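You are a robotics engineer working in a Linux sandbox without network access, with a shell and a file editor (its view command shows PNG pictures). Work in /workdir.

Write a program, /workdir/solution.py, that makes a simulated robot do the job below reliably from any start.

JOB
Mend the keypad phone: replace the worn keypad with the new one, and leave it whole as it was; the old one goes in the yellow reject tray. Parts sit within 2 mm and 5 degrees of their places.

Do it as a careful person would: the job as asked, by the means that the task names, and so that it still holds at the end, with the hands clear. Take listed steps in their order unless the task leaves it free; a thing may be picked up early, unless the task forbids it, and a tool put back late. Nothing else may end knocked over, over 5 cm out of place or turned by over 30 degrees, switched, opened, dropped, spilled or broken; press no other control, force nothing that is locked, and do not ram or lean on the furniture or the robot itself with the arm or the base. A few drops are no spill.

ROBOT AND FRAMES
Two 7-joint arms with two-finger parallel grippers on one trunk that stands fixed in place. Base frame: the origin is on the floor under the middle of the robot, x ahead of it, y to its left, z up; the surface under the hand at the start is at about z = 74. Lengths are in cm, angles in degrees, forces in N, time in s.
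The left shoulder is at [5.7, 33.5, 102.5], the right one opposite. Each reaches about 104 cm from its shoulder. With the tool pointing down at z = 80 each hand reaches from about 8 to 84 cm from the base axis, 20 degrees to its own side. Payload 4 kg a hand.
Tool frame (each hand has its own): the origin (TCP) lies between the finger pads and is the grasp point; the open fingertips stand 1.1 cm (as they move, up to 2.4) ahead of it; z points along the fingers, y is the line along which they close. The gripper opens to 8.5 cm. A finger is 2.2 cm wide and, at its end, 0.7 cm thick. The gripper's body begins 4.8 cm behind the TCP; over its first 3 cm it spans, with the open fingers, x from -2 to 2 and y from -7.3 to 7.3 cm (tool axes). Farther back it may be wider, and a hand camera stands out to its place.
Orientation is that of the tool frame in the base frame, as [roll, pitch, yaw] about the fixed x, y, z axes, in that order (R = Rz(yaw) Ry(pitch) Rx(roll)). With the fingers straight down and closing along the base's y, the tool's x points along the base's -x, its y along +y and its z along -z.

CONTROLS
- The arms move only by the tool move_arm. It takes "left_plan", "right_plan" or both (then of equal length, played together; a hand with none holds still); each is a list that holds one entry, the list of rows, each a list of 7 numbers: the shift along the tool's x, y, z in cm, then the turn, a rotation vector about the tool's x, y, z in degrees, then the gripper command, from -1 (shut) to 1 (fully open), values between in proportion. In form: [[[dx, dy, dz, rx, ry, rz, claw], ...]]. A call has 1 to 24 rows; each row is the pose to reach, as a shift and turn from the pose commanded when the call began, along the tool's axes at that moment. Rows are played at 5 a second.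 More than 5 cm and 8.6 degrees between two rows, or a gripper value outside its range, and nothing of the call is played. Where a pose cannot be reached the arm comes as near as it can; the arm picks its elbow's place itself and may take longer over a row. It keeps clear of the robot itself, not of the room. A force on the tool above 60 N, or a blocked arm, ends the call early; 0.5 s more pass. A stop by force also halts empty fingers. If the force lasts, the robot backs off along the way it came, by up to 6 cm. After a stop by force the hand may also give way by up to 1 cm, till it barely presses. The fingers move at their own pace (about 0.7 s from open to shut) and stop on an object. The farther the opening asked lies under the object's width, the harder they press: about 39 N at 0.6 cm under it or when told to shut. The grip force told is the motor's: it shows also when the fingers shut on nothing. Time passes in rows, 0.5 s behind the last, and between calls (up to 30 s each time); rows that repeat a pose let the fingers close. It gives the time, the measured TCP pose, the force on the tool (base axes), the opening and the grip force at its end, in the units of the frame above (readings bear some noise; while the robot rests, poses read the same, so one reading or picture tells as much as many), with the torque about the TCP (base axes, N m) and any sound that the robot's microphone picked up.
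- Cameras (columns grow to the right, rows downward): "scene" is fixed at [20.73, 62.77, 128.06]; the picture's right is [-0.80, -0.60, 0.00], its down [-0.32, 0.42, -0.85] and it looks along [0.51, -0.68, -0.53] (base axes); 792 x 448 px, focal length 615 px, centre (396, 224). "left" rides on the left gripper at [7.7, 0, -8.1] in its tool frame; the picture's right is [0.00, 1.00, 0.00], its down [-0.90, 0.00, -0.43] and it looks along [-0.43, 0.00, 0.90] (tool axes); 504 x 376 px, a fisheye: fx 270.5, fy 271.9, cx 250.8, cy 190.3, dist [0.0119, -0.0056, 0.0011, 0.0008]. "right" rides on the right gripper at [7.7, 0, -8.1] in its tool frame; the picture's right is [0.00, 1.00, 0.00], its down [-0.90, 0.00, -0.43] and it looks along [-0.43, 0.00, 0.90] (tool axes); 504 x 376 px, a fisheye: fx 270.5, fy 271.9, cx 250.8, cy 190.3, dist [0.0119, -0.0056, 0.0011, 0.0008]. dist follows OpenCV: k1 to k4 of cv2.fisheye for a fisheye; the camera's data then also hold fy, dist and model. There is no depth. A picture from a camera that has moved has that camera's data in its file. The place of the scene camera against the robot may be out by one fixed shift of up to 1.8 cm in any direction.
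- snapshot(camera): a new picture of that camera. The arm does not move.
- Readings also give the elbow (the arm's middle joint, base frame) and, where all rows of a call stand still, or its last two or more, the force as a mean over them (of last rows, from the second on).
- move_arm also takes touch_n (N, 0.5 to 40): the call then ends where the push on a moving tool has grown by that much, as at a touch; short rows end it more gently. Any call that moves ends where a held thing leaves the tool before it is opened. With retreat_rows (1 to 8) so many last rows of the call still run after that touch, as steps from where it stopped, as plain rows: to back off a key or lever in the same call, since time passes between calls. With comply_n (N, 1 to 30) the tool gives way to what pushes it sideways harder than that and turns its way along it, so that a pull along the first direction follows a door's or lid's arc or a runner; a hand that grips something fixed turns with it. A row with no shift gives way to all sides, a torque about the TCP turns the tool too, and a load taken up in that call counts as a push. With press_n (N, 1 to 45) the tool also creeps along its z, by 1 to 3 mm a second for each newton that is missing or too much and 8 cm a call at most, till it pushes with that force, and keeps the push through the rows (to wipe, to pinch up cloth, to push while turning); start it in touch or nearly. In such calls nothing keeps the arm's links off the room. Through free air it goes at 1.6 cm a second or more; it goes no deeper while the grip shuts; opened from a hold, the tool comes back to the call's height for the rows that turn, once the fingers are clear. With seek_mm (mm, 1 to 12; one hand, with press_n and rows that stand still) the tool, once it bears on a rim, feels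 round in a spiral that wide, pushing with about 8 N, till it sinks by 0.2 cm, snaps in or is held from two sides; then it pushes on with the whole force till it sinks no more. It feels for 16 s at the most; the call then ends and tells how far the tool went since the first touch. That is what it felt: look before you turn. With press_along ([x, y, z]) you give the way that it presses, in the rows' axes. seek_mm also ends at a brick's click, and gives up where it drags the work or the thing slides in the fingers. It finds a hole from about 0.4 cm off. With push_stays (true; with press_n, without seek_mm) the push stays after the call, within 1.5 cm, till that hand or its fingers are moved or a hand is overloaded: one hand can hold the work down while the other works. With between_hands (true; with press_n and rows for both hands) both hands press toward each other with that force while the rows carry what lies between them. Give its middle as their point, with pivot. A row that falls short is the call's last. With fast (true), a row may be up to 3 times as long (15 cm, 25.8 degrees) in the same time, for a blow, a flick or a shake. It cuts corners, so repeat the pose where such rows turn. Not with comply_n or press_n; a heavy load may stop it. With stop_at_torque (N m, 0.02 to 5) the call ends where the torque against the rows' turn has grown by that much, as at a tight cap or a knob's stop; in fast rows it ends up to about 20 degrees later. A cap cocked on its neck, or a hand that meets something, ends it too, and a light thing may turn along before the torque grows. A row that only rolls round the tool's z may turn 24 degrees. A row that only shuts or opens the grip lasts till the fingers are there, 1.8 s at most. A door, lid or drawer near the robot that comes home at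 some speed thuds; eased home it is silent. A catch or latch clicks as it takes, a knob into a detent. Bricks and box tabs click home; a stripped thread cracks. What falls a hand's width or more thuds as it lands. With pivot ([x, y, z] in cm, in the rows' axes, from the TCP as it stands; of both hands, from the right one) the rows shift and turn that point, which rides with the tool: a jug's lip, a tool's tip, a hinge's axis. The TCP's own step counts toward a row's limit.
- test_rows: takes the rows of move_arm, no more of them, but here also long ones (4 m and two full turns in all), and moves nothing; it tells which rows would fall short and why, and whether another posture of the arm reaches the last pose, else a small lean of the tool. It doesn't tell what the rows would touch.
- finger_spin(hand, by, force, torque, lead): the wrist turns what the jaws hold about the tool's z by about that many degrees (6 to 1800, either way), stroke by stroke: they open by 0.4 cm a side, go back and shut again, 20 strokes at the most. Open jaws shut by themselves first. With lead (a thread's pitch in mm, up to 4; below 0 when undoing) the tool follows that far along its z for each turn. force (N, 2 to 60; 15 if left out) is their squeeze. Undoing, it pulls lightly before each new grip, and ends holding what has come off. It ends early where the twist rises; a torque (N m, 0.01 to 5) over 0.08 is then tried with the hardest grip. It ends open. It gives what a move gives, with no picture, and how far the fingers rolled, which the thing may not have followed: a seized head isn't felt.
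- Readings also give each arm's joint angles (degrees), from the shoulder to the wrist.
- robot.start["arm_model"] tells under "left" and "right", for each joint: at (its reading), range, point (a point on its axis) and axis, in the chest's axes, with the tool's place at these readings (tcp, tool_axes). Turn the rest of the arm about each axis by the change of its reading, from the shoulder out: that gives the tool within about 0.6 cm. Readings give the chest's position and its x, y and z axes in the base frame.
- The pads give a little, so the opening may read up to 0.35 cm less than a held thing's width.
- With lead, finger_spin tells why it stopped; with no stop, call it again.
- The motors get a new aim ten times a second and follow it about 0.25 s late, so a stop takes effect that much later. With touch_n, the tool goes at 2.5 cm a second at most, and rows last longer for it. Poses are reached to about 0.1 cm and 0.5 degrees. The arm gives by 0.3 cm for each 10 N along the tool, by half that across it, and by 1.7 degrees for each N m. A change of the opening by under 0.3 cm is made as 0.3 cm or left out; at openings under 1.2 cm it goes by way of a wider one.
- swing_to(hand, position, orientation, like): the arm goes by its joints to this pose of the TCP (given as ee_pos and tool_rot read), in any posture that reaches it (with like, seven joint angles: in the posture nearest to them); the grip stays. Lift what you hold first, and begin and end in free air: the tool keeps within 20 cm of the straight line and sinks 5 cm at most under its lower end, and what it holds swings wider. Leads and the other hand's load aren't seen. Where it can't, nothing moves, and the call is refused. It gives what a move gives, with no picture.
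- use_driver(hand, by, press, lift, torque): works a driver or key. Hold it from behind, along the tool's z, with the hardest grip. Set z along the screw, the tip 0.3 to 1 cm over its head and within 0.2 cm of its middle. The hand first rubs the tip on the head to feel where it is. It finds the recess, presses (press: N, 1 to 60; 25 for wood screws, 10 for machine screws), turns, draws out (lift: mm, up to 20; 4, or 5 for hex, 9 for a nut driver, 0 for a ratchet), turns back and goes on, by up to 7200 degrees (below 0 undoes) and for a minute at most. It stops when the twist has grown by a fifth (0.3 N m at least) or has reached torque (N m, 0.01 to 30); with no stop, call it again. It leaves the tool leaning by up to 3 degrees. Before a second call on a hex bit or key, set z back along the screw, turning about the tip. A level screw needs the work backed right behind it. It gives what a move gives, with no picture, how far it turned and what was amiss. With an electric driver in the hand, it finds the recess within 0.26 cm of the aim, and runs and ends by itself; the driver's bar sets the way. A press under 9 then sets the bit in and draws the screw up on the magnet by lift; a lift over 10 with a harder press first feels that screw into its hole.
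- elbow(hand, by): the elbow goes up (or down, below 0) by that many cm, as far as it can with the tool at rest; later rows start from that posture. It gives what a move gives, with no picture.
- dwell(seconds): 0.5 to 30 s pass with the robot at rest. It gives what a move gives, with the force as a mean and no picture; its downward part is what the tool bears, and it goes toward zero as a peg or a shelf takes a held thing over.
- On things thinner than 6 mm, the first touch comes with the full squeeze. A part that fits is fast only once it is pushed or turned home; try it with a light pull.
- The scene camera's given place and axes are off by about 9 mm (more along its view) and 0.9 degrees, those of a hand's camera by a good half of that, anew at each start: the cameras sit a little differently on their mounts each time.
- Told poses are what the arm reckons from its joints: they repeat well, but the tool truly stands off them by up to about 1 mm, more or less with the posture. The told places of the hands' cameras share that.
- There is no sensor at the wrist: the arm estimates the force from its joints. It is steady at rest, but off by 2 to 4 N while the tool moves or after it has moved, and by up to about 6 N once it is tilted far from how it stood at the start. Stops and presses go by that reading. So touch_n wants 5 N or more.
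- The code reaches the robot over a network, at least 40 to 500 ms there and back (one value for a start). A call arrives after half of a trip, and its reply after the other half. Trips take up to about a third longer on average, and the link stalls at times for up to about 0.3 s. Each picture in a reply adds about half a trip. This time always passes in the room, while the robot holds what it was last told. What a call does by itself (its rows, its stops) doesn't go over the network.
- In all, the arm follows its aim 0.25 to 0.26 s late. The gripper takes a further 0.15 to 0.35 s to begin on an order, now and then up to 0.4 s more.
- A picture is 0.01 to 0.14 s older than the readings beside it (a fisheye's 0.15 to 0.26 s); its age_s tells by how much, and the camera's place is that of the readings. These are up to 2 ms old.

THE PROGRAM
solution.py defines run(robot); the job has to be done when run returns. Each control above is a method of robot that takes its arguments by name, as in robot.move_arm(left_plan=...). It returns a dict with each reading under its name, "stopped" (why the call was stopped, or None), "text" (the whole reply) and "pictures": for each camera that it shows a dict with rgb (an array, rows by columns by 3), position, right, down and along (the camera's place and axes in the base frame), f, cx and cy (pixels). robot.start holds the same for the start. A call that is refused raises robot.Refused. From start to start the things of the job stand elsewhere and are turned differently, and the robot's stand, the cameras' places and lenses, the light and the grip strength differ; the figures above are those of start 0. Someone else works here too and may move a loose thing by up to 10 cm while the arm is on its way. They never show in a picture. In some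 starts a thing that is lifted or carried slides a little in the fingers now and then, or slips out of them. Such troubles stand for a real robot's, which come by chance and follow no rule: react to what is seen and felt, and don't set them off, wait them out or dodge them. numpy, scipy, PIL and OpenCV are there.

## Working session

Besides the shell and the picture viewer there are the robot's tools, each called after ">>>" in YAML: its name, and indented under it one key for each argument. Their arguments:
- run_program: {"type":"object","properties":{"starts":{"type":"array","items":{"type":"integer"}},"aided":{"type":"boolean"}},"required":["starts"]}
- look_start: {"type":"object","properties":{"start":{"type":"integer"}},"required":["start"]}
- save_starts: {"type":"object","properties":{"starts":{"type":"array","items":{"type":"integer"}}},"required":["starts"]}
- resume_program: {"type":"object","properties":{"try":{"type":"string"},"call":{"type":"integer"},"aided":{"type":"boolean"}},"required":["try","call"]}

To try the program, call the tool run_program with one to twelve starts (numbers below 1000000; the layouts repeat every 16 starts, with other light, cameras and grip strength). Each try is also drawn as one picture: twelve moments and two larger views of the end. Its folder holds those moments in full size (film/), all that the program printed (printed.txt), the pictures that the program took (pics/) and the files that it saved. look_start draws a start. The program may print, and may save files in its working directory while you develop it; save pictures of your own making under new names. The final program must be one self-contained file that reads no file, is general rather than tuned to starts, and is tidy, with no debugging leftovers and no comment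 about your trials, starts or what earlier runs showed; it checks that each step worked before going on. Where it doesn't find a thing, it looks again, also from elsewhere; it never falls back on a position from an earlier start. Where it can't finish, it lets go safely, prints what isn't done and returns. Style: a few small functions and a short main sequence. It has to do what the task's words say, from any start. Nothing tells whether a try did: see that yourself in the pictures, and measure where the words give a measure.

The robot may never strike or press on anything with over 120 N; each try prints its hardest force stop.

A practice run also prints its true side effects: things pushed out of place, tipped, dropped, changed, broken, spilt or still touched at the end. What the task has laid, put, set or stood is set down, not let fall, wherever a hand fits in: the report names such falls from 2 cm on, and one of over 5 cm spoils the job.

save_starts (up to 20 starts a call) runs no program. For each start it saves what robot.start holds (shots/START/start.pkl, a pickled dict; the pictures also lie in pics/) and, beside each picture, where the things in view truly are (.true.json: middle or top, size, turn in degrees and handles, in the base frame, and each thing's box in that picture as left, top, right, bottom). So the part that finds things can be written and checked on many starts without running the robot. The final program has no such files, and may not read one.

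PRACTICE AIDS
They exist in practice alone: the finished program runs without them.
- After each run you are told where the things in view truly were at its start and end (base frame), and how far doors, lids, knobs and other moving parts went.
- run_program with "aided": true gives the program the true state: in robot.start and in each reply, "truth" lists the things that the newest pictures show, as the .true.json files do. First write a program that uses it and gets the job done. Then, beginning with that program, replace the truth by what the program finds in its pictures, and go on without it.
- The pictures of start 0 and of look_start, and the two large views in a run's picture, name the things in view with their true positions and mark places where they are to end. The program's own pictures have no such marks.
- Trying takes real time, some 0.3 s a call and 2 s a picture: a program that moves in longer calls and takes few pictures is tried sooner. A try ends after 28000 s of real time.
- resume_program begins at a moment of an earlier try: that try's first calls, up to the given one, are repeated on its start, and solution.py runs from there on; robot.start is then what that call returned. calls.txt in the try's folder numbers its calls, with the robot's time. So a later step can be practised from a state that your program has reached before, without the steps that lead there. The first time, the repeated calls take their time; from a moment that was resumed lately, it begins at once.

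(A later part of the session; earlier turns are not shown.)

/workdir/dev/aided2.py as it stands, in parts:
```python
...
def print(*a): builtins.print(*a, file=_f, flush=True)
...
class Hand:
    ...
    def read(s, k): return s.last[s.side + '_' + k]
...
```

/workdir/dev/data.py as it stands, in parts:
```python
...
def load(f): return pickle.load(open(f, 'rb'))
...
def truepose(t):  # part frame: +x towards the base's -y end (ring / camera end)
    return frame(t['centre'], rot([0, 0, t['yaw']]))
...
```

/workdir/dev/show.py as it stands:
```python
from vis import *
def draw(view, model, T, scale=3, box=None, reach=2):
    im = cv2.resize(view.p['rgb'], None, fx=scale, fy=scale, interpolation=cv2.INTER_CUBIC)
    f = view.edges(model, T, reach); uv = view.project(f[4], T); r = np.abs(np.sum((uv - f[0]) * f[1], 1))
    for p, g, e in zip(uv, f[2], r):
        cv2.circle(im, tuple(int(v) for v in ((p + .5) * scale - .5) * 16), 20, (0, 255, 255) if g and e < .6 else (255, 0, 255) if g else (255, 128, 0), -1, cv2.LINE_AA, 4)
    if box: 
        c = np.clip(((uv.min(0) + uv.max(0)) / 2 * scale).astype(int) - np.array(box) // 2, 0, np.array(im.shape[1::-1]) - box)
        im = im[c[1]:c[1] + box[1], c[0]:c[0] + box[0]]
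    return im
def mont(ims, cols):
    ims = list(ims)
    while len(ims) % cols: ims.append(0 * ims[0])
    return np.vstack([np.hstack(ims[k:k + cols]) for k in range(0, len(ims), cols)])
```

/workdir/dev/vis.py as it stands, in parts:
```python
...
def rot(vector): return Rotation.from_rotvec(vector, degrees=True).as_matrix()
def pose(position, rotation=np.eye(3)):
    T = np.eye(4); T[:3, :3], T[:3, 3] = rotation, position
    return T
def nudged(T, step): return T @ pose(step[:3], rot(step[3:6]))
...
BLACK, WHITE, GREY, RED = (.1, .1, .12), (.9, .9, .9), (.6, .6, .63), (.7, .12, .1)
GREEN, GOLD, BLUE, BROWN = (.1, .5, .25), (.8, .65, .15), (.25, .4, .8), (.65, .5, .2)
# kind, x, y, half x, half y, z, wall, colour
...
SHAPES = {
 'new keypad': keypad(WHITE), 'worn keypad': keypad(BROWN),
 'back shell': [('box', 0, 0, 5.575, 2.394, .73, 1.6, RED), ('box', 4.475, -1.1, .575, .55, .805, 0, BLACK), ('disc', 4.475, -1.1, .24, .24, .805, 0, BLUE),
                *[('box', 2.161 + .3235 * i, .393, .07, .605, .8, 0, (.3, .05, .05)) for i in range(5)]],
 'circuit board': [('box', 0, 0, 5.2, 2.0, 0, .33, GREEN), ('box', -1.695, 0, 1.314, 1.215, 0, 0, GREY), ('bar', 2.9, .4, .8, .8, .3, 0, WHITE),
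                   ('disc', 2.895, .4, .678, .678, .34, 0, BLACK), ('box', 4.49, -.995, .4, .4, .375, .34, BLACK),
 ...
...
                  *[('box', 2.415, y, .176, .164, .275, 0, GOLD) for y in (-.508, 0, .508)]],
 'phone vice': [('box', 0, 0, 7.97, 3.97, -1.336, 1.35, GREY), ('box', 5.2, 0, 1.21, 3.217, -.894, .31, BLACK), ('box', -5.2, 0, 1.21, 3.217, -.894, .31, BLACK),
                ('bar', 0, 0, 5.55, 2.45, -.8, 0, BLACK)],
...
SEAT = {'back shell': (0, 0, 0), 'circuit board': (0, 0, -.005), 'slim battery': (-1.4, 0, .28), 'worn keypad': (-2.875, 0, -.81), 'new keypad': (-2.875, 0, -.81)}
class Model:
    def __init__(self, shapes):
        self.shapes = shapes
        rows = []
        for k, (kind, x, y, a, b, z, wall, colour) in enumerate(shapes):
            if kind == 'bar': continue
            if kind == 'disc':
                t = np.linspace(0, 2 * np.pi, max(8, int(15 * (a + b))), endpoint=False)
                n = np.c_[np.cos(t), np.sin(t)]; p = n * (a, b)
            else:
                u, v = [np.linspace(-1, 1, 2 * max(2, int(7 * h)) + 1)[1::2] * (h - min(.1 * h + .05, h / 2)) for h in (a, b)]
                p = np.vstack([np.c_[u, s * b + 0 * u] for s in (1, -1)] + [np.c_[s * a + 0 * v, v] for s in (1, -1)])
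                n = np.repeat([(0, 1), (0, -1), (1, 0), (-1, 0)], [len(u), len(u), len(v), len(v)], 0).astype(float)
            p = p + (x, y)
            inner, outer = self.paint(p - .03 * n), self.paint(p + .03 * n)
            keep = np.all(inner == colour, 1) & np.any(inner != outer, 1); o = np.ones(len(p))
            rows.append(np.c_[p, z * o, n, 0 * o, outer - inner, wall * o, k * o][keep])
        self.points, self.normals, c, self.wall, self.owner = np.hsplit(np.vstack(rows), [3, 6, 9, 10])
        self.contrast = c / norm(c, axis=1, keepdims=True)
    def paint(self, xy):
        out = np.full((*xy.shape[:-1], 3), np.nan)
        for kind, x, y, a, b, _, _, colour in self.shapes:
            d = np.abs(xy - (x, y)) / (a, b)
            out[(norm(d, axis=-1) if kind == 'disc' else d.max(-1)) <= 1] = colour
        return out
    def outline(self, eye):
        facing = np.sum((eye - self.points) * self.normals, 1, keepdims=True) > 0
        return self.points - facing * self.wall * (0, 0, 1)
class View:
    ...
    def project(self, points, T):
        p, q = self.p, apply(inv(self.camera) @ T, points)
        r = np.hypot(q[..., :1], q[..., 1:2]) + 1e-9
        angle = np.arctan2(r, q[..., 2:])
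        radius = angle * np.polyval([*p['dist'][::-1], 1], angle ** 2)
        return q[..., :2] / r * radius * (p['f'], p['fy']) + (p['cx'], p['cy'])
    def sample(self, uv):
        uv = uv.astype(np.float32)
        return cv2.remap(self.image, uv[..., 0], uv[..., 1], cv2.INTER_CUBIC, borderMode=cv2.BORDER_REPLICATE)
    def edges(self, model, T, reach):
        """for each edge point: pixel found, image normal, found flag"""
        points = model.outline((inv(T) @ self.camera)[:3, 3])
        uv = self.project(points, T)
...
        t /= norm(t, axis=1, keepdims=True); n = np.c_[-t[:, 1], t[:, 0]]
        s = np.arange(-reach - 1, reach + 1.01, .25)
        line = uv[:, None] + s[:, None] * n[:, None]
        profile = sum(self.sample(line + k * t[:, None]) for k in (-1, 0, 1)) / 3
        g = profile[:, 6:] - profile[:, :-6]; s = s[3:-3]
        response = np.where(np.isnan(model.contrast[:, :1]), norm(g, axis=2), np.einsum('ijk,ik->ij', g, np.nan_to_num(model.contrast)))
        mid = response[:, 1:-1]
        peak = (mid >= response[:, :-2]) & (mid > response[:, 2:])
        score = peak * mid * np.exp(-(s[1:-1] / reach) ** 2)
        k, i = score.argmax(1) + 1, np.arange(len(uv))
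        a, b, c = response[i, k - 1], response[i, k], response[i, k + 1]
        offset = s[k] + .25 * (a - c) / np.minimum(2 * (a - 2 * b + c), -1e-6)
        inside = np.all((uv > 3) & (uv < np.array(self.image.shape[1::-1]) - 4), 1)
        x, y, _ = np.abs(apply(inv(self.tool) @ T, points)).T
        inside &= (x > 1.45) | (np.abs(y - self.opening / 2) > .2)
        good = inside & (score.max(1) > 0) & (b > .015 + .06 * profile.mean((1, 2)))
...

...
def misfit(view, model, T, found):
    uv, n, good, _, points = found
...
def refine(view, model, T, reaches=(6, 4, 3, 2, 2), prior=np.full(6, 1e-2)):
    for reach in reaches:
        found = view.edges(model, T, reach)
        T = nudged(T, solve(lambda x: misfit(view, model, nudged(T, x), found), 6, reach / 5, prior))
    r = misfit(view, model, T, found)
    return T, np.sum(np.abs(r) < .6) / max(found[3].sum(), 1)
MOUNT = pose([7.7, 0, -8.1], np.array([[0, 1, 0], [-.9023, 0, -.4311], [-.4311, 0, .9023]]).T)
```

View /workdir/v/a.png

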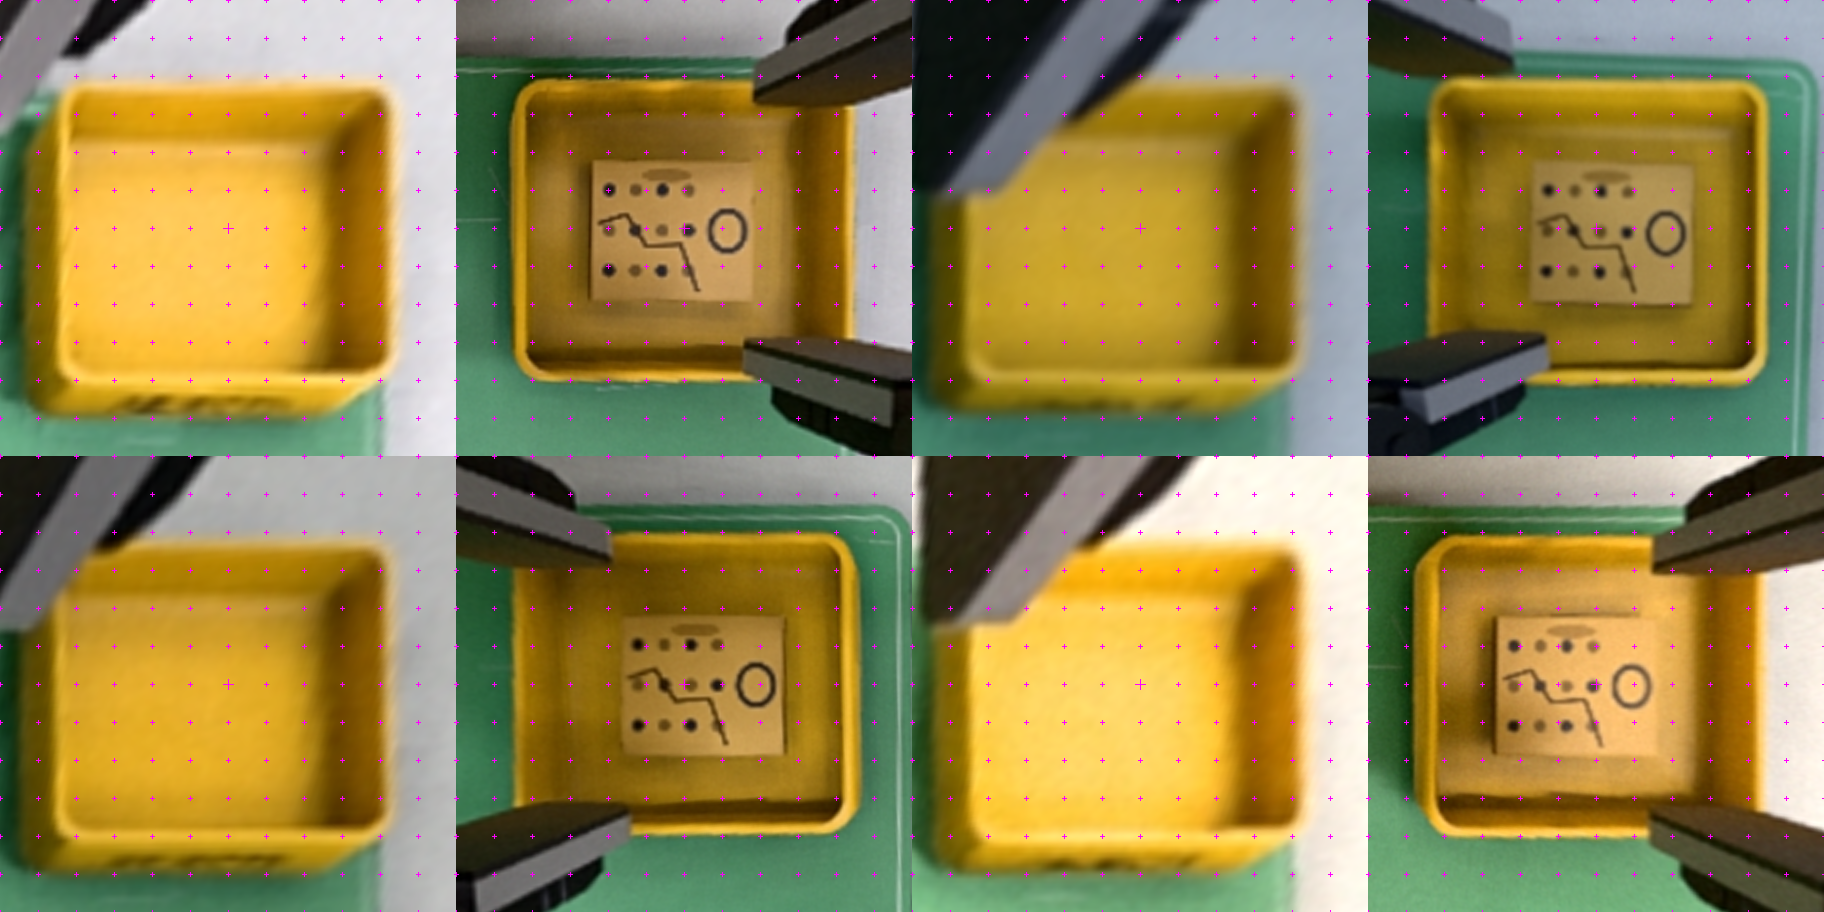

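```bash
cd /workdir/dev; python - <<'E'
s=open('vis.py').read()
s=s.replace(" 'phone vice': ["," 'yellow reject tray': [('box', 0, 0, 4.45, 3.97, 1.05, 2.1, (.85, .65, .15))],\n 'phone vice': [")
s=s.replace("""        self.contrast = c / norm(c, axis=1, keepdims=True)
""","""        self.contrast = c / norm(c, axis=1, keepdims=True)
        self.half, self.top = np.array(shapes[0][3:5]), shapes[0][5]
        fine = np.nan_to_num(self.paint(grid(self.half + .45, CELL / 3, 3)), nan=.35).astype(np.float32)
        self.template = cv2.resize(fine, None, fx=1 / 3, fy=1 / 3, interpolation=cv2.INTER_AREA)
""")
s=s.replace("class Model:","""CELL = .15
def grid(half, cell, split=1):
    n = (2 * np.round(np.divide(half, cell * split)).astype(int) + 1) * split
    return np.stack(np.meshgrid(*[(np.arange(k) - (k - 1) / 2) * cell for k in n]), -1)
class Model:""")
s=s.replace("    def edges(self, model","""    def flatten(self, T, half):
        xy = grid(half, CELL / 2, 2)
        image = self.sample(self.project(np.dstack([xy, 0 * xy[..., 0]]), T))
        return cv2.resize(image, None, fx=.5, fy=.5, interpolation=cv2.INTER_AREA)
    def edges(self, model""")
s+='''
def likeness(image, template):
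    pattern = cv2.matchTemplate(image, template, cv2.TM_CCOEFF_NORMED)
    colour = cv2.matchTemplate(image.reshape(len(image), -1), template.reshape(len(template), -1), cv2.TM_CCOEFF_NORMED)[:, ::3]
    return (pattern + colour) / 2
def candidates(view, model, T, radius, turns):
    top = nudged(T, [0, 0, model.top, 0, 0, 0])
    image = view.flatten(top, [radius + norm(model.half) + 1] * 2)
    size = np.array(model.template.shape[1::-1]) + 2 * int(radius / CELL)
    middle = (len(image) - 1) / 2
    for turn in turns:
        R = rot([0, 0, turn])[:2, :2]
        turned = cv2.warpAffine(image, np.c_[R, middle - R @ (size - 1) / 2], tuple(size), flags=cv2.INTER_LINEAR | cv2.WARP_INVERSE_MAP)
        _, score, _, at = cv2.minMaxLoc(np.ascontiguousarray(likeness(turned, model.template)))
        yield score, nudged(T, [*R @ (np.array(at) - int(radius / CELL)) * CELL, 0, 0, 0, turn])
def colour_match(view, model, T):
    xy = grid(model.half - .3, .2)
    seen, painted = view.sample(view.project(np.dstack([xy, 0 * xy[..., 0] + model.top]), T)), model.paint(xy)
    body = np.all(painted == model.shapes[0][-1], -1)
    a, b = np.median(seen[body], 0) + .01, np.array(model.shapes[0][-1])
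    return np.degrees(np.arccos(min(1, a @ b / norm(a) / norm(b))))
FREE, LEVEL = np.full(6, .01), np.array([.01, .01, .01, 1e4, 1e4, .01])
def find(view, model, planes, radius, turns, prior=FREE, tries=6):
    found = sorted((c for T in planes for c in candidates(view, model, T, radius, turns)), key=lambda c: -c[0])
    out = []
    for score, T in found[:tries]:
        T, _ = refine(view, model, T, (8, 5), LEVEL)
        T, q = refine(view, model, T, (5, 3, 2, 2), prior)
        out.append((q, colour_match(view, model, T), likeness(view.flatten(nudged(T, [0, 0, model.top, 0, 0, 0]), model.half + .45), model.template)[0, 0], score, T))
    return out
'''
open('vis.py','w').write(s)
E
cat > ev5.py <<'E'
from show import *
import data, pickle, time, sys
cv2.setNumThreads(1)
np.set_printoptions(precision=2, suppress=True, linewidth=200)
MO = {k: Model(v) for k, v in SHAPES.items()}
B = pickle.load(open('bundle.pkl', 'rb')); rng = np.random.default_rng(int(sys.argv[1])); rec = []; t0 = time.time()
fs = list(B['M'])[int(sys.argv[1])::2]
for f in fs:
    M = B['M'][f]; L = data.load(f); c = data.truepose(L[0]['truth']['back shell']); seen = {}
    for i, e in enumerate(L):
        kind, _, n = e['tag'].partition(' ')
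        jobs = []
        if kind in ('over', 'parked', 'lost') and n in e['truth'] and rng.random() < .6: jobs.append(n)
        if kind == 'overview': jobs += ['back shell', 'new keypad', 'yellow reject tray', 'phone vice']
        if e['tag'] == 'left tray': jobs += ['worn keypad', 'yellow reject tray']
        if kind in ('over', 'placed') and rng.random() < .3: jobs.append(rng.choice(list(MO)))
        v = View(e['pic'], e['tool'], M, e['w'])
        for n in jobs:
            t = e['truth'].get(n); T0 = c if n == 'phone vice' else data.truepose(t) if t else None
            mid = (v.camera[:2, 3] + e['tool'][:2, 3]) / 2 if kind != 'overview' or T0 is None else T0[:2, 3] + rng.uniform(-6, 6, 2)
            planes = [pose([*mid, z], rot([0, 0, rng.uniform(0, 360)])) for z in ((74.6, 76.2, 77.8) if n in SEAT else (77.6,) if 'vice' in n else (75.7,))]
            for q, col, like, sc, T in find(v, MO[n], planes, 12, range(0, 360, 6), FREE if n in SEAT else LEVEL):
                d = norm(T[:3, 3] - T0[:3, 3]) if T0 is not None else 99
                ok = d < .6 and (n not in SEAT or T[:3, 0] @ T0[:3, 0] > .99)
                rec.append(dict(f=f, i=i, tag=e['tag'], n=n, q=q, col=col, like=like, sc=sc, ok=ok, d=d, T=T, own=n in e['tag'] or kind in ('overview', 'left')))
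pickle.dump(rec, open(f'ev5_{sys.argv[1]}.pkl', 'wb')); print(time.time() - t0, len(rec) / 6)
E
export OMP_NUM_THREADS=1 OPENBLAS_NUM_THREADS=1; (python ev5.py 0 & python ev5.py 1; wait)
cat > ev5b.py <<'E'
import pickle, numpy as np
np.set_printoptions(precision=2, suppress=True, linewidth=200)
rec = pickle.load(open('ev5_0.pkl', 'rb')) + pickle.load(open('ev5_1.pkl', 'rb'))
G = {}
for r in rec: G.setdefault((r['f'], r['i'], r['n']), []).append(r)
for n in sorted({r['n'] for r in rec}):
    t = np.array([[b['q'], b['col'], b['like']] for k, g in G.items() if k[2] == n and any(r['ok'] for r in g) for b in [max((r for r in g if r['ok']), key=lambda r: r['q'])]])
    print(n, len(t), 'true q', np.percentile(t[:, 0], [0, 10, 50]), 'col', np.percentile(t[:, 1], [50, 90, 100]), 'like', np.percentile(t[:, 2], [0, 10, 50]))
    print('   missed', [(k[0][14:25], g[0]['tag']) for k, g in G.items() if k[2] == n and g[0]['own'] and not any(r['ok'] for r in g)])
    F = sorted([r for r in rec if r['n'] == n and not r['ok']], key=lambda r: -r['q'] * (r['col'] < 20))[:5]
    print('   false', [(round(float(r['q']), 2), round(float(r['col'])), round(float(r['like']), 2), round(float(r['d']), 1)) for r in F])
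E
python ev5b.py
```

```text
222.04974102973938 150.0
248.8037178516388 170.0
back shell 53 true q [0.8  0.9  0.98] col [ 3.35 17.67 20.7 ] like [0.56 0.62 0.81]
   missed []
   false [(0.87, 6, 0.8, 0.9), (0.87, 6, 0.8, 0.9), (0.86, 4, 0.8, 1.2), (0.85, 8, 0.79, 0.7), (0.84, 9, 0.79, 0.8)]
circuit board 38 true q [0.48 0.78 0.89] col [ 5.17 22.2  23.55] like [0.4  0.46 0.64]
   missed []
   false [(0.66, 7, 0.43, 3.4), (0.66, 7, 0.43, 3.4), (0.62, 7, 0.44, 3.4), (0.62, 13, 0.43, 3.4), (0.62, 12, 0.43, 3.4)]
new keypad 31 true q [0.91 0.93 0.96] col [0.77 2.01 2.57] like [0.8  0.89 0.93]
   missed [('019_start22', 'overview'), ('015_start1/', 'over new keypad'), ('016_start5/', 'overview'), ('019_start13', 'overview'), ('019_start13', 'over new keypad'), ('019_start17', 'over new keypad')]
   false [(1.0, 2, 0.7, 0.1), (1.0, 1, 0.95, 0.8), (0.99, 2, 0.95, 0.6), (0.99, 2, 0.95, 0.6), (0.99, 2, 0.95, 0.6)]
phone vice 6 true q [0.83 0.84 0.96] col [1.58 2.34 2.52] like [0.31 0.31 0.34]
   missed [('015_start0/', 'overview'), ('016_start11', 'overview'), ('016_start4/', 'overview'), ('016_start7/', 'overview'), ('019_start12', 'overview'), ('019_start14', 'overview'), ('019_start22', 'overview'), ('019_start7/', 'overview'), ('019_start9/', 'overview'), ('016_start2/', 'overview'), ('019_start13', 'overview'), ('019_start17', 'overview'), ('019_start3/', 'overview'), ('019_start8/', 'overview')]
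   false [(0.65, 12, 0.38, 14.3), (0.65, 12, 0.38, 14.3), (0.65, 12, 0.38, 14.3), (0.65, 12, 0.38, 14.3), (0.4, 13, 0.21, 17.5)]
slim battery 20 true q [0.85 0.88 0.92] col [1.25 2.16 3.44] like [0.67 0.67 0.76]
   missed [('016_start4/', 'over slim battery'), ('019_start12', 'parked slim battery'), ('019_start14', 'parked slim battery'), ('019_start14', 'over slim battery'), ('019_start22', 'parked slim battery'), ('019_start22', 'over slim battery'), ('015_start1/', 'parked slim battery'), ('016_start2/', 'parked slim battery'), ('016_start2/', 'over slim battery'), ('016_start5/', 'parked slim battery'), ('019_start10', 'parked slim battery'), ('019_start13', 'parked slim battery'), ('019_start13', 'over slim battery'), ('019_start15', 'parked slim battery'), ('019_start17', 'parked slim battery'), ('019_start8/', 'parked slim battery')]
   false [(0.74, 1, 0.71, 0.6), (0.72, 3, 0.69, 0.5), (0.72, 3, 0.69, 0.5), (0.72, 3, 0.69, 0.5), (0.72, 1, 0.73, 16.8)]
worn keypad 18 true q [0.83 0.83 0.94] col [4.06 7.13 7.68] like [0.48 0.53 0.61]
   missed [('015_start0/', 'left tray'), ('016_start11', 'left tray'), ('016_start4/', 'left tray'), ('016_start7/', 'left tray'), ('019_start12', 'left tray'), ('019_start14', 'left tray'), ('019_start16', 'left tray'), ('019_start7/', 'left tray'), ('019_start9/', 'left tray'), ('016_start5/', 'left tray'), ('019_start10', 'left tray'), ('019_start15', 'left tray'), ('019_start17', 'left tray'), ('019_start3/', 'left tray')]
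   false [(0.6, 8, 0.43, 0.2), (0.56, 6, 0.52, 0.1), (0.55, 6, 0.51, 1.1), (0.55, 5, 0.59, 2.2), (0.55, 6, 0.52, 0.1)]
yellow reject tray 15 true q [0.34 0.5  0.82] col [1.88 3.65 3.91] like [0.49 0.53 0.63]
   missed [('015_start0/', 'overview'), ('016_start11', 'overview'), ('016_start4/', 'overview'), ('016_start4/', 'left tray'), ('016_start7/', 'overview'), ('019_start14', 'overview'), ('019_start16', 'overview'), ('019_start22', 'overview'), ('019_start22', 'left tray'), ('019_start7/', 'overview'), ('015_start1/', 'overview'), ('015_start1/', 'left tray'), ('016_start2/', 'overview'), ('016_start2/', 'left tray'), ('016_start5/', 'overview'), ('019_start13', 'overview'), ('019_start13', 'left tray'), ('019_start15', 'overview'), ('019_start17', 'overview'), ('019_start17', 'left tray'), ('019_start3/', 'overview'), ('019_start8/', 'overview'), ('019_start8/', 'left tray')]
   false [(0.9, 6, 0.6, 1.8), (0.9, 6, 0.6, 1.8), (0.89, 6, 0.6, 1.8), (0.89, 6, 0.6, 1.7), (0.89, 4, 0.64, 4.9)]
```

```bash
cd /workdir/dev; python - <<'E'
s=open('vis.py').read()
s=s.replace("""        self.template = cv2.resize(fine, None, fx=1 / 3, fy=1 / 3, interpolation=cv2.INTER_AREA)
""","""        self.template = slopes(cv2.resize(fine, None, fx=1 / 3, fy=1 / 3, interpolation=cv2.INTER_AREA))
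        self.colour = np.array(shapes[0][-1]); self.mean = np.nanmean(self.paint(grid(self.half, .1)), (0, 1))
""")
s=s.replace("class Model:","""def slopes(image):
    image = cv2.GaussianBlur(np.sqrt(np.maximum(image, 0)), (0, 0), .7)
    return np.dstack([np.tanh(cv2.sqrt(cv2.transform(cv2.Sobel(image, -1, *d) ** 2, np.ones((1, 3)))) * 2.5) for d in ((1, 0), (0, 1))])
def angle(a, b):
    return np.degrees(np.arccos(np.clip(a @ b / (norm(a, axis=-1) * norm(b) + 1e-9), -1, 1)))
class Model:""")
a=s.index("def likeness"); b=s.index("def candidates")
s=s[:a]+'''def likeness(image, model):
    match = cv2.matchTemplate(slopes(image), model.template, cv2.TM_CCOEFF_NORMED)
    h, w = np.array(model.template.shape[:2]) // 2
    mean = cv2.blur(image, (2 * w - 7, 2 * h - 7))[h:-h, w:-w]
    return match - angle(mean, model.mean) / 80
'''+s[b:]
s=s.replace("likeness(turned, model.template)","likeness(turned, model)").replace("model.half + .45), model.template)[0, 0]","model.half + .45), model)[0, 0]")
s=s.replace("""    r = misfit(view, model, T, found)
    return T, np.sum(np.abs(r) < .6) / max(found[3].sum(), 1)""","""    agrees = np.abs(misfit(view, model, T, found)) < .7
    owner = model.owner[:, 0].astype(int)
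    count = np.bincount(owner, found[3]); hits = np.bincount(owner[found[2]], agrees, len(count))
    return T, np.mean((hits / np.maximum(count, 1))[np.unique(owner)])""")
s=s.replace("""for y in (-.508, 0, .508)]],""","""for y in (-.508, 0, .508)],
                  ('bar', -.85, .85, 1.3, .17, .275, 0, (.45, .45, .48)), ('bar', -.4, .15, 1.7, .12, .275, 0, (.45, .45, .48))],""")
s=s.replace("BROWN = (.1, .5, .25), (.8, .65, .15), (.25, .4, .8), (.65, .5, .2)","BROWN = (.12, .5, .27), (.8, .65, .15), (.25, .4, .8), (.65, .5, .23)")
open('vis.py','w').write(s)
s=open('ev5.py').read()
s=s.replace("FREE if n in SEAT else LEVEL","FREE if n in SEAT else LEVEL + [0, 0, 300 * ('tray' in n), 0, 0, 0]").replace("ok = d < .6","ok = d < 1").replace("        jobs = []\n","        jobs = []\n        if e['side'] != L[0]['side']: continue\n        if e['tag'] in ('over slim battery', 'placed back shell') and rng.random() < .3: jobs.append('phone vice')\n")
s=s.replace("< .6: jobs.append(n)","< .45: jobs.append(n)").replace("< .3: jobs.append(rng","< .2: jobs.append(rng")
open('ev5.py','w').write(s)
E
export OMP_NUM_THREADS=1 OPENBLAS_NUM_THREADS=1; (python ev5.py 0 & python ev5.py 1; wait); python ev5b.py
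```

```text
143.94702577590942 126.0
156.9095962047577 138.0
back shell 47 true q [0.63 0.9  1.  ] col [ 3.72 16.87 20.7 ] like [0.53 0.61 0.83]
   missed []
   false [(0.89, 4, 0.78, 1.2), (0.87, 3, 0.8, 1.2), (0.6, 19, 0.37, 1.9), (0.51, 3, 0.47, 0.6), (0.48, 3, 0.46, 0.7)]
circuit board 20 true q [0.54 0.67 0.96] col [ 3.57 19.9  20.7 ] like [0.32 0.45 0.65]
   missed []
   false [(0.56, 2, 0.49, 0.8), (0.51, 3, 0.5, 0.8), (0.51, 3, 0.51, 0.9), (0.5, 2, 0.39, 0.6), (0.49, 1, 0.46, 1.0)]
new keypad 34 true q [0.4  0.97 0.99] col [0.77 1.98 2.57] like [0.56 0.87 0.94]
   missed []
   false [(0.84, 0, 0.58, 1.4), (0.84, 0, 0.56, 1.4), (0.51, 0, 0.62, 0.1), (0.5, 1, 0.57, 0.1), (0.5, 0, 0.51, 0.2)]
phone vice 28 true q [0.7  0.78 0.91] col [2.28 3.74 5.53] like [0.32 0.34 0.37]
   missed []
   false [(0.36, 9, 0.02, 12.2), (0.35, 9, 0.02, 12.2), (0.29, 5, 0.2, 13.1), (0.28, 5, 0.2, 13.1), (0.28, 3, 0.19, 87.5)]
slim battery 33 true q [0.2  0.89 0.95] col [0.91 1.89 3.59] like [0.47 0.69 0.77]
   missed []
   false [(0.89, 2, 0.67, 0.2), (0.88, 1, 0.66, 0.2), (0.85, 2, 0.53, 0.7), (0.82, 3, 0.51, 1.0), (0.79, 1, 0.52, 1.1)]
worn keypad 27 true q [0.95 0.96 0.97] col [1.49 4.87 5.9 ] like [0.66 0.71 0.76]
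   missed []
   false [(0.85, 1, 0.38, 1.3), (0.84, 4, 0.42, 1.2), (0.65, 2, 0.44, 1.8), (0.48, 1, 0.45, 0.1), (0.48, 0, 0.44, 0.1)]
yellow reject tray 19 true q [0.57 0.8  0.85] col [2.53 4.95 5.48] like [0.38 0.41 0.45]
   missed [('015_start0/', 'overview'), ('016_start11', 'overview'), ('016_start4/', 'overview'), ('016_start7/', 'overview'), ('019_start12', 'overview'), ('019_start14', 'overview'), ('019_start16', 'overview'), ('019_start22', 'overview'), ('019_start7/', 'overview'), ('019_start9/', 'overview'), ('015_start1/', 'overview'), ('016_start2/', 'overview'), ('016_start5/', 'overview'), ('019_start10', 'overview'), ('019_start13', 'overview'), ('019_start15', 'overview'), ('019_start17', 'overview'), ('019_start3/', 'overview'), ('019_start8/', 'overview')]
   false [(1.0, 3, 0.6, 1.4), (1.0, 3, 0.6, 1.4), (1.0, 3, 0.6, 1.4), (1.0, 3, 0.6, 1.4), (1.0, 3, 0.6, 1.4)]
```

```bash
cd /workdir/dev; cat > ev6.py <<'E'
from show import *
import data, pickle
np.set_printoptions(precision=3, suppress=True, linewidth=200)
MO = {k: Model(v) for k, v in SHAPES.items()}
B = pickle.load(open('bundle.pkl', 'rb'))
for f, M in B['M'].items():
    if '019' not in f: continue
    L = data.load(f); row = []
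    for e in L:
        kind, _, n = e['tag'].partition(' ')
        if 'keypad' not in n or n not in e['truth'] or e['side'] != L[0]['side']: continue
        if kind == 'at': A, q = refine(View(e['pic'], e['tool'], M, e['w']), MO[n], data.truepose(e['truth'][n]), (6, 4, 3, 2, 2), LEVEL)
        if kind == 'gripped':
            ss = np.arange(.94, .985, .0025); fits = [refine(View(e['pic'], e['tool'], np.diag([1, 1 / s, 1, 1]) @ M, e['w']), MO[n], A, (4, 3, 2, 2)) for s in ss]
            z = np.array([T[2, 3] - A[2, 3] for T, q in fits]); p = np.array([T[2, 0] for T, q in fits])
            row.append('%s w/4 %.4f s(z) %.4f s(pitch) %.4f' % (n[:3], e['w'] / 4, ss[np.abs(z).argmin()], ss[np.abs(p).argmin()]))
    print(f[14:25], L[0]['side'][0], ' | '.join(row))
E
python ev6.py
```

```text
019_start10 l wor w/4 0.9600 s(z) 0.9575 s(pitch) 0.9625 | new w/4 0.9600 s(z) 0.9600 s(pitch) 0.9600
019_start12 l wor w/4 0.9600 s(z) 0.9675 s(pitch) 0.9700 | new w/4 0.9725 s(z) 0.9750 s(pitch) 0.9700
019_start13 r wor w/4 0.9625 s(z) 0.9650 s(pitch) 0.9575 | new w/4 0.9625 s(z) 0.9700 s(pitch) 0.9675
019_start14 l wor w/4 0.9600 s(z) 0.9600 s(pitch) 0.9550 | new w/4 0.9600 s(z) 0.9650 s(pitch) 0.9625
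019_start15 l wor w/4 0.9575 s(z) 0.9625 s(pitch) 0.9600 | new w/4 0.9575 s(z) 0.9550 s(pitch) 0.9600
019_start16 l wor w/4 0.9575 s(z) 0.9625 s(pitch) 0.9650 | new w/4 0.9575 s(z) 0.9700 s(pitch) 0.9675
019_start17 r wor w/4 0.9625 s(z) 0.9625 s(pitch) 0.9575 | new w/4 0.9625 s(z) 0.9750 s(pitch) 0.9725
019_start22 r wor w/4 0.9600 s(z) 0.9650 s(pitch) 0.9525 | new w/4 0.9600 s(z) 0.9625 s(pitch) 0.9625
019_start3/ l wor w/4 0.9600 s(z) 0.9625 s(pitch) 0.9625 | new w/4 0.9600 s(z) 0.9625 s(pitch) 0.9625
019_start7/ l wor w/4 0.9600 s(z) 0.9600 s(pitch) 0.9650 | new w/4 0.9600 s(z) 0.9625 s(pitch) 0.9625
019_start8/ r wor w/4 0.9575 s(z) 0.9625 s(pitch) 0.9500 | new w/4 0.9575 s(z) 0.9625 s(pitch) 0.9650 | new w/4 0.9575 s(z) 0.9625 s(pitch) 0.9650
019_start9/ l wor w/4 0.9600 s(z) 0.9625 s(pitch) 0.9625 | new w/4 0.9600 s(z) 0.9650 s(pitch) 0.9600
```

```bash
cd /workdir && ls && ls dev && cat dev/vis.py
```

```text
dev
pics
runs
shots
solution.py
start0
v
aided1.py
aided2.py
base.py
base2.py
bundle.pkl
bundle.py
data.py
e1.py
e2.py
e3.py
e4.py
e5.py
e6.py
e7.py
ev1.py
ev2.py
ev3.py
ev4.py
ev5.py
ev5_0.pkl
ev5_1.pkl
ev5b.py
ev6.py
mont.py
show.py
vis.py
import cv2
import numpy as np
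from numpy.linalg import inv, norm
from scipy.spatial.transform import Rotation

def rot(vector): return Rotation.from_rotvec(vector, degrees=True).as_matrix()
def pose(position, rotation=np.eye(3)):
    T = np.eye(4); T[:3, :3], T[:3, 3] = rotation, position
    return T
def nudged(T, step): return T @ pose(step[:3], rot(step[3:6]))
def apply(T, points): return points @ T[:3, :3].T + T[:3, 3]

BLACK, WHITE, GREY, RED = (.1, .1, .12), (.9, .9, .9), (.6, .6, .63), (.7, .12, .1)
GREEN, GOLD, BLUE, BROWN = (.12, .5, .27), (.8, .65, .15), (.25, .4, .8), (.65, .5, .23)
# kind, x, y, half x, half y, z, wall, colour
def keypad(colour):
    return [('box', 0, 0, 2.3, 2.0, .39, .35, colour), ('disc', 1.53, 0, .565, .636, .4, 0, BLACK), ('disc', 1.53, 0, .413, .486, .4, 0, colour),
            *[('disc', -1.81 + .747 * i, y, .157, .157, .4, 0, BLACK) for i in range(4) for y in (-1.138, 0, 1.138)]]
SHAPES = {
 'new keypad': keypad(WHITE), 'worn keypad': keypad(BROWN),
 'back shell': [('box', 0, 0, 5.575, 2.394, .73, 1.6, RED), ('box', 4.475, -1.1, .575, .55, .805, 0, BLACK), ('disc', 4.475, -1.1, .24, .24, .805, 0, BLUE),
                *[('box', 2.161 + .3235 * i, .393, .07, .605, .8, 0, (.3, .05, .05)) for i in range(5)]],
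 'circuit board': [('box', 0, 0, 5.2, 2.0, 0, .33, GREEN), ('box', -1.695, 0, 1.314, 1.215, 0, 0, GREY), ('bar', 2.9, .4, .8, .8, .3, 0, WHITE),
                   ('disc', 2.895, .4, .678, .678, .34, 0, BLACK), ('box', 4.49, -.995, .4, .4, .375, .34, BLACK),
                   ('bar', 1.35, 0, .12, 1.9, .2, 0, BLACK), ('bar', -4.2, 0, .12, 1.9, .2, 0, BLACK)],
 'slim battery': [('box', 0, 0, 2.65, 1.7, .265, .54, GREY), ('box', 2.385, 0, .265, 1.71, .275, 0, BLACK),
                  *[('box', 2.415, y, .176, .164, .275, 0, GOLD) for y in (-.508, 0, .508)],
                  ('bar', -.85, .85, 1.3, .17, .275, 0, (.45, .45, .48)), ('bar', -.4, .15, 1.7, .12, .275, 0, (.45, .45, .48))],
 'yellow reject tray': [('box', 0, 0, 4.45, 3.97, 1.05, 2.1, (.85, .65, .15))],
 'phone vice': [('box', 0, 0, 7.97, 3.97, -1.336, 1.35, GREY), ('box', 5.2, 0, 1.21, 3.217, -.894, .31, BLACK), ('box', -5.2, 0, 1.21, 3.217, -.894, .31, BLACK),
                ('bar', 0, 0, 5.55, 2.45, -.8, 0, BLACK)],
}
SEAT = {'back shell': (0, 0, 0), 'circuit board': (0, 0, -.005), 'slim battery': (-1.4, 0, .28), 'worn keypad': (-2.875, 0, -.81), 'new keypad': (-2.875, 0, -.81)}
CELL = .15
def grid(half, cell, split=1):
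    n = (2 * np.round(np.divide(half, cell * split)).astype(int) + 1) * split
    return np.stack(np.meshgrid(*[(np.arange(k) - (k - 1) / 2) * cell for k in n]), -1)
def slopes(image):
    image = cv2.GaussianBlur(np.sqrt(np.maximum(image, 0)), (0, 0), .7)
    return np.dstack([np.tanh(cv2.sqrt(cv2.transform(cv2.Sobel(image, -1, *d) ** 2, np.ones((1, 3)))) * 2.5) for d in ((1, 0), (0, 1))])
def angle(a, b):
    return np.degrees(np.arccos(np.clip(a @ b / (norm(a, axis=-1) * norm(b) + 1e-9), -1, 1)))
class Model:
    def __init__(self, shapes):
        self.shapes = shapes
        rows = []
        for k, (kind, x, y, a, b, z, wall, colour) in enumerate(shapes):
            if kind == 'bar': continue
            if kind == 'disc':
                t = np.linspace(0, 2 * np.pi, max(8, int(15 * (a + b))), endpoint=False)
                n = np.c_[np.cos(t), np.sin(t)]; p = n * (a, b)
            else:
                u, v = [np.linspace(-1, 1, 2 * max(2, int(7 * h)) + 1)[1::2] * (h - min(.1 * h + .05, h / 2)) for h in (a, b)]
                p = np.vstack([np.c_[u, s * b + 0 * u] for s in (1, -1)] + [np.c_[s * a + 0 * v, v] for s in (1, -1)])
                n = np.repeat([(0, 1), (0, -1), (1, 0), (-1, 0)], [len(u), len(u), len(v), len(v)], 0).astype(float)
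            p = p + (x, y)
            inner, outer = self.paint(p - .03 * n), self.paint(p + .03 * n)
            keep = np.all(inner == colour, 1) & np.any(inner != outer, 1); o = np.ones(len(p))
            rows.append(np.c_[p, z * o, n, 0 * o, outer - inner, wall * o, k * o][keep])
        self.points, self.normals, c, self.wall, self.owner = np.hsplit(np.vstack(rows), [3, 6, 9, 10])
        self.contrast = c / norm(c, axis=1, keepdims=True)
        self.half, self.top = np.array(shapes[0][3:5]), shapes[0][5]
        fine = np.nan_to_num(self.paint(grid(self.half + .45, CELL / 3, 3)), nan=.35).astype(np.float32)
        self.template = slopes(cv2.resize(fine, None, fx=1 / 3, fy=1 / 3, interpolation=cv2.INTER_AREA))
        self.colour = np.array(shapes[0][-1]); self.mean = np.nanmean(self.paint(grid(self.half, .1)), (0, 1))
    def paint(self, xy):
        out = np.full((*xy.shape[:-1], 3), np.nan)
        for kind, x, y, a, b, _, _, colour in self.shapes:
            d = np.abs(xy - (x, y)) / (a, b)
            out[(norm(d, axis=-1) if kind == 'disc' else d.max(-1)) <= 1] = colour
        return out
    def outline(self, eye):
        facing = np.sum((eye - self.points) * self.normals, 1, keepdims=True) > 0
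        return self.points - facing * self.wall * (0, 0, 1)
class View:
    def __init__(self, picture, tool, mount, opening):
        self.p, self.tool, self.camera, self.opening = picture, tool, tool @ mount, opening
        self.image = picture['rgb'].astype(np.float32) / 255
    def project(self, points, T):
        p, q = self.p, apply(inv(self.camera) @ T, points)
        r = np.hypot(q[..., :1], q[..., 1:2]) + 1e-9
        angle = np.arctan2(r, q[..., 2:])
        radius = angle * np.polyval([*p['dist'][::-1], 1], angle ** 2)
        return q[..., :2] / r * radius * (p['f'], p['fy']) + (p['cx'], p['cy'])
    def sample(self, uv):
        uv = uv.astype(np.float32)
        return cv2.remap(self.image, uv[..., 0], uv[..., 1], cv2.INTER_CUBIC, borderMode=cv2.BORDER_REPLICATE)
    def flatten(self, T, half):
        xy = grid(half, CELL / 2, 2)
        image = self.sample(self.project(np.dstack([xy, 0 * xy[..., 0]]), T))
        return cv2.resize(image, None, fx=.5, fy=.5, interpolation=cv2.INTER_AREA)
    def edges(self, model, T, reach):
        """for each edge point: pixel found, image normal, found flag"""
        points = model.outline((inv(T) @ self.camera)[:3, 3])
        uv = self.project(points, T)
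        t = self.project(points + .01 * np.cross([0, 0, 1], model.normals), T) - uv
        t /= norm(t, axis=1, keepdims=True); n = np.c_[-t[:, 1], t[:, 0]]
        s = np.arange(-reach - 1, reach + 1.01, .25)
        line = uv[:, None] + s[:, None] * n[:, None]
        profile = sum(self.sample(line + k * t[:, None]) for k in (-1, 0, 1)) / 3
        g = profile[:, 6:] - profile[:, :-6]; s = s[3:-3]
        response = np.where(np.isnan(model.contrast[:, :1]), norm(g, axis=2), np.einsum('ijk,ik->ij', g, np.nan_to_num(model.contrast)))
        mid = response[:, 1:-1]
        peak = (mid >= response[:, :-2]) & (mid > response[:, 2:])
        score = peak * mid * np.exp(-(s[1:-1] / reach) ** 2)
        k, i = score.argmax(1) + 1, np.arange(len(uv))
        a, b, c = response[i, k - 1], response[i, k], response[i, k + 1]
        offset = s[k] + .25 * (a - c) / np.minimum(2 * (a - 2 * b + c), -1e-6)
        inside = np.all((uv > 3) & (uv < np.array(self.image.shape[1::-1]) - 4), 1)
        x, y, _ = np.abs(apply(inv(self.tool) @ T, points)).T
        inside &= (x > 1.45) | (np.abs(y - self.opening / 2) > .2)
        good = inside & (score.max(1) > 0) & (b > .015 + .06 * profile.mean((1, 2)))
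        return uv + (good * offset)[:, None] * n, n, good, inside, points

def solve(residuals, count, scale, prior):
    x = np.zeros(count)
    for _ in range(3):
        r = residuals(x)
        J = np.stack([residuals(x + 1e-3 * e) - r for e in np.eye(count)], 1) / 1e-3
        w = 1 / (1 + (r / scale) ** 2)
        x = x - np.linalg.solve(J.T @ (w[:, None] * J) + np.diag(prior), J.T @ (w * r) + prior * x)
    return x
def misfit(view, model, T, found):
    uv, n, good, _, points = found
    return np.sum((view.project(points, T) - uv) * n, 1)[good]
def refine(view, model, T, reaches=(6, 4, 3, 2, 2), prior=np.full(6, 1e-2)):
    for reach in reaches:
        found = view.edges(model, T, reach)
        T = nudged(T, solve(lambda x: misfit(view, model, nudged(T, x), found), 6, reach / 5, prior))
    agrees = np.abs(misfit(view, model, T, found)) < .7
    owner = model.owner[:, 0].astype(int)
    count = np.bincount(owner, found[3]); hits = np.bincount(owner[found[2]], agrees, len(count))
    return T, np.mean((hits / np.maximum(count, 1))[np.unique(owner)])
MOUNT = pose([7.7, 0, -8.1], np.array([[0, 1, 0], [-.9023, 0, -.4311], [-.4311, 0, .9023]]).T)

def likeness(image, model):
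    match = cv2.matchTemplate(slopes(image), model.template, cv2.TM_CCOEFF_NORMED)
    h, w = np.array(model.template.shape[:2]) // 2
    mean = cv2.blur(image, (2 * w - 7, 2 * h - 7))[h:-h, w:-w]
    return match - angle(mean, model.mean) / 80
def candidates(view, model, T, radius, turns):
    top = nudged(T, [0, 0, model.top, 0, 0, 0])
    image = view.flatten(top, [radius + norm(model.half) + 1] * 2)
    size = np.array(model.template.shape[1::-1]) + 2 * int(radius / CELL)
    middle = (len(image) - 1) / 2
    for turn in turns:
        R = rot([0, 0, turn])[:2, :2]
        turned = cv2.warpAffine(image, np.c_[R, middle - R @ (size - 1) / 2], tuple(size), flags=cv2.INTER_LINEAR | cv2.WARP_INVERSE_MAP)
        _, score, _, at = cv2.minMaxLoc(np.ascontiguousarray(likeness(turned, model)))
        yield score, nudged(T, [*R @ (np.array(at) - int(radius / CELL)) * CELL, 0, 0, 0, turn])
def colour_match(view, model, T):
    xy = grid(model.half - .3, .2)
    seen, painted = view.sample(view.project(np.dstack([xy, 0 * xy[..., 0] + model.top]), T)), model.paint(xy)
    body = np.all(painted == model.shapes[0][-1], -1)
    a, b = np.median(seen[body], 0) + .01, np.array(model.shapes[0][-1])
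    return np.degrees(np.arccos(min(1, a @ b / norm(a) / norm(b))))
FREE, LEVEL = np.full(6, .01), np.array([.01, .01, .01, 1e4, 1e4, .01])
def find(view, model, planes, radius, turns, prior=FREE, tries=6):
    found = sorted((c for T in planes for c in candidates(view, model, T, radius, turns)), key=lambda c: -c[0])
    out = []
    for score, T in found[:tries]:
        T, _ = refine(view, model, T, (8, 5), LEVEL)
        T, q = refine(view, model, T, (5, 3, 2, 2), prior)
        out.append((q, colour_match(view, model, T), likeness(view.flatten(nudged(T, [0, 0, model.top, 0, 0, 0]), model.half + .45), model)[0, 0], score, T))
    return out
```

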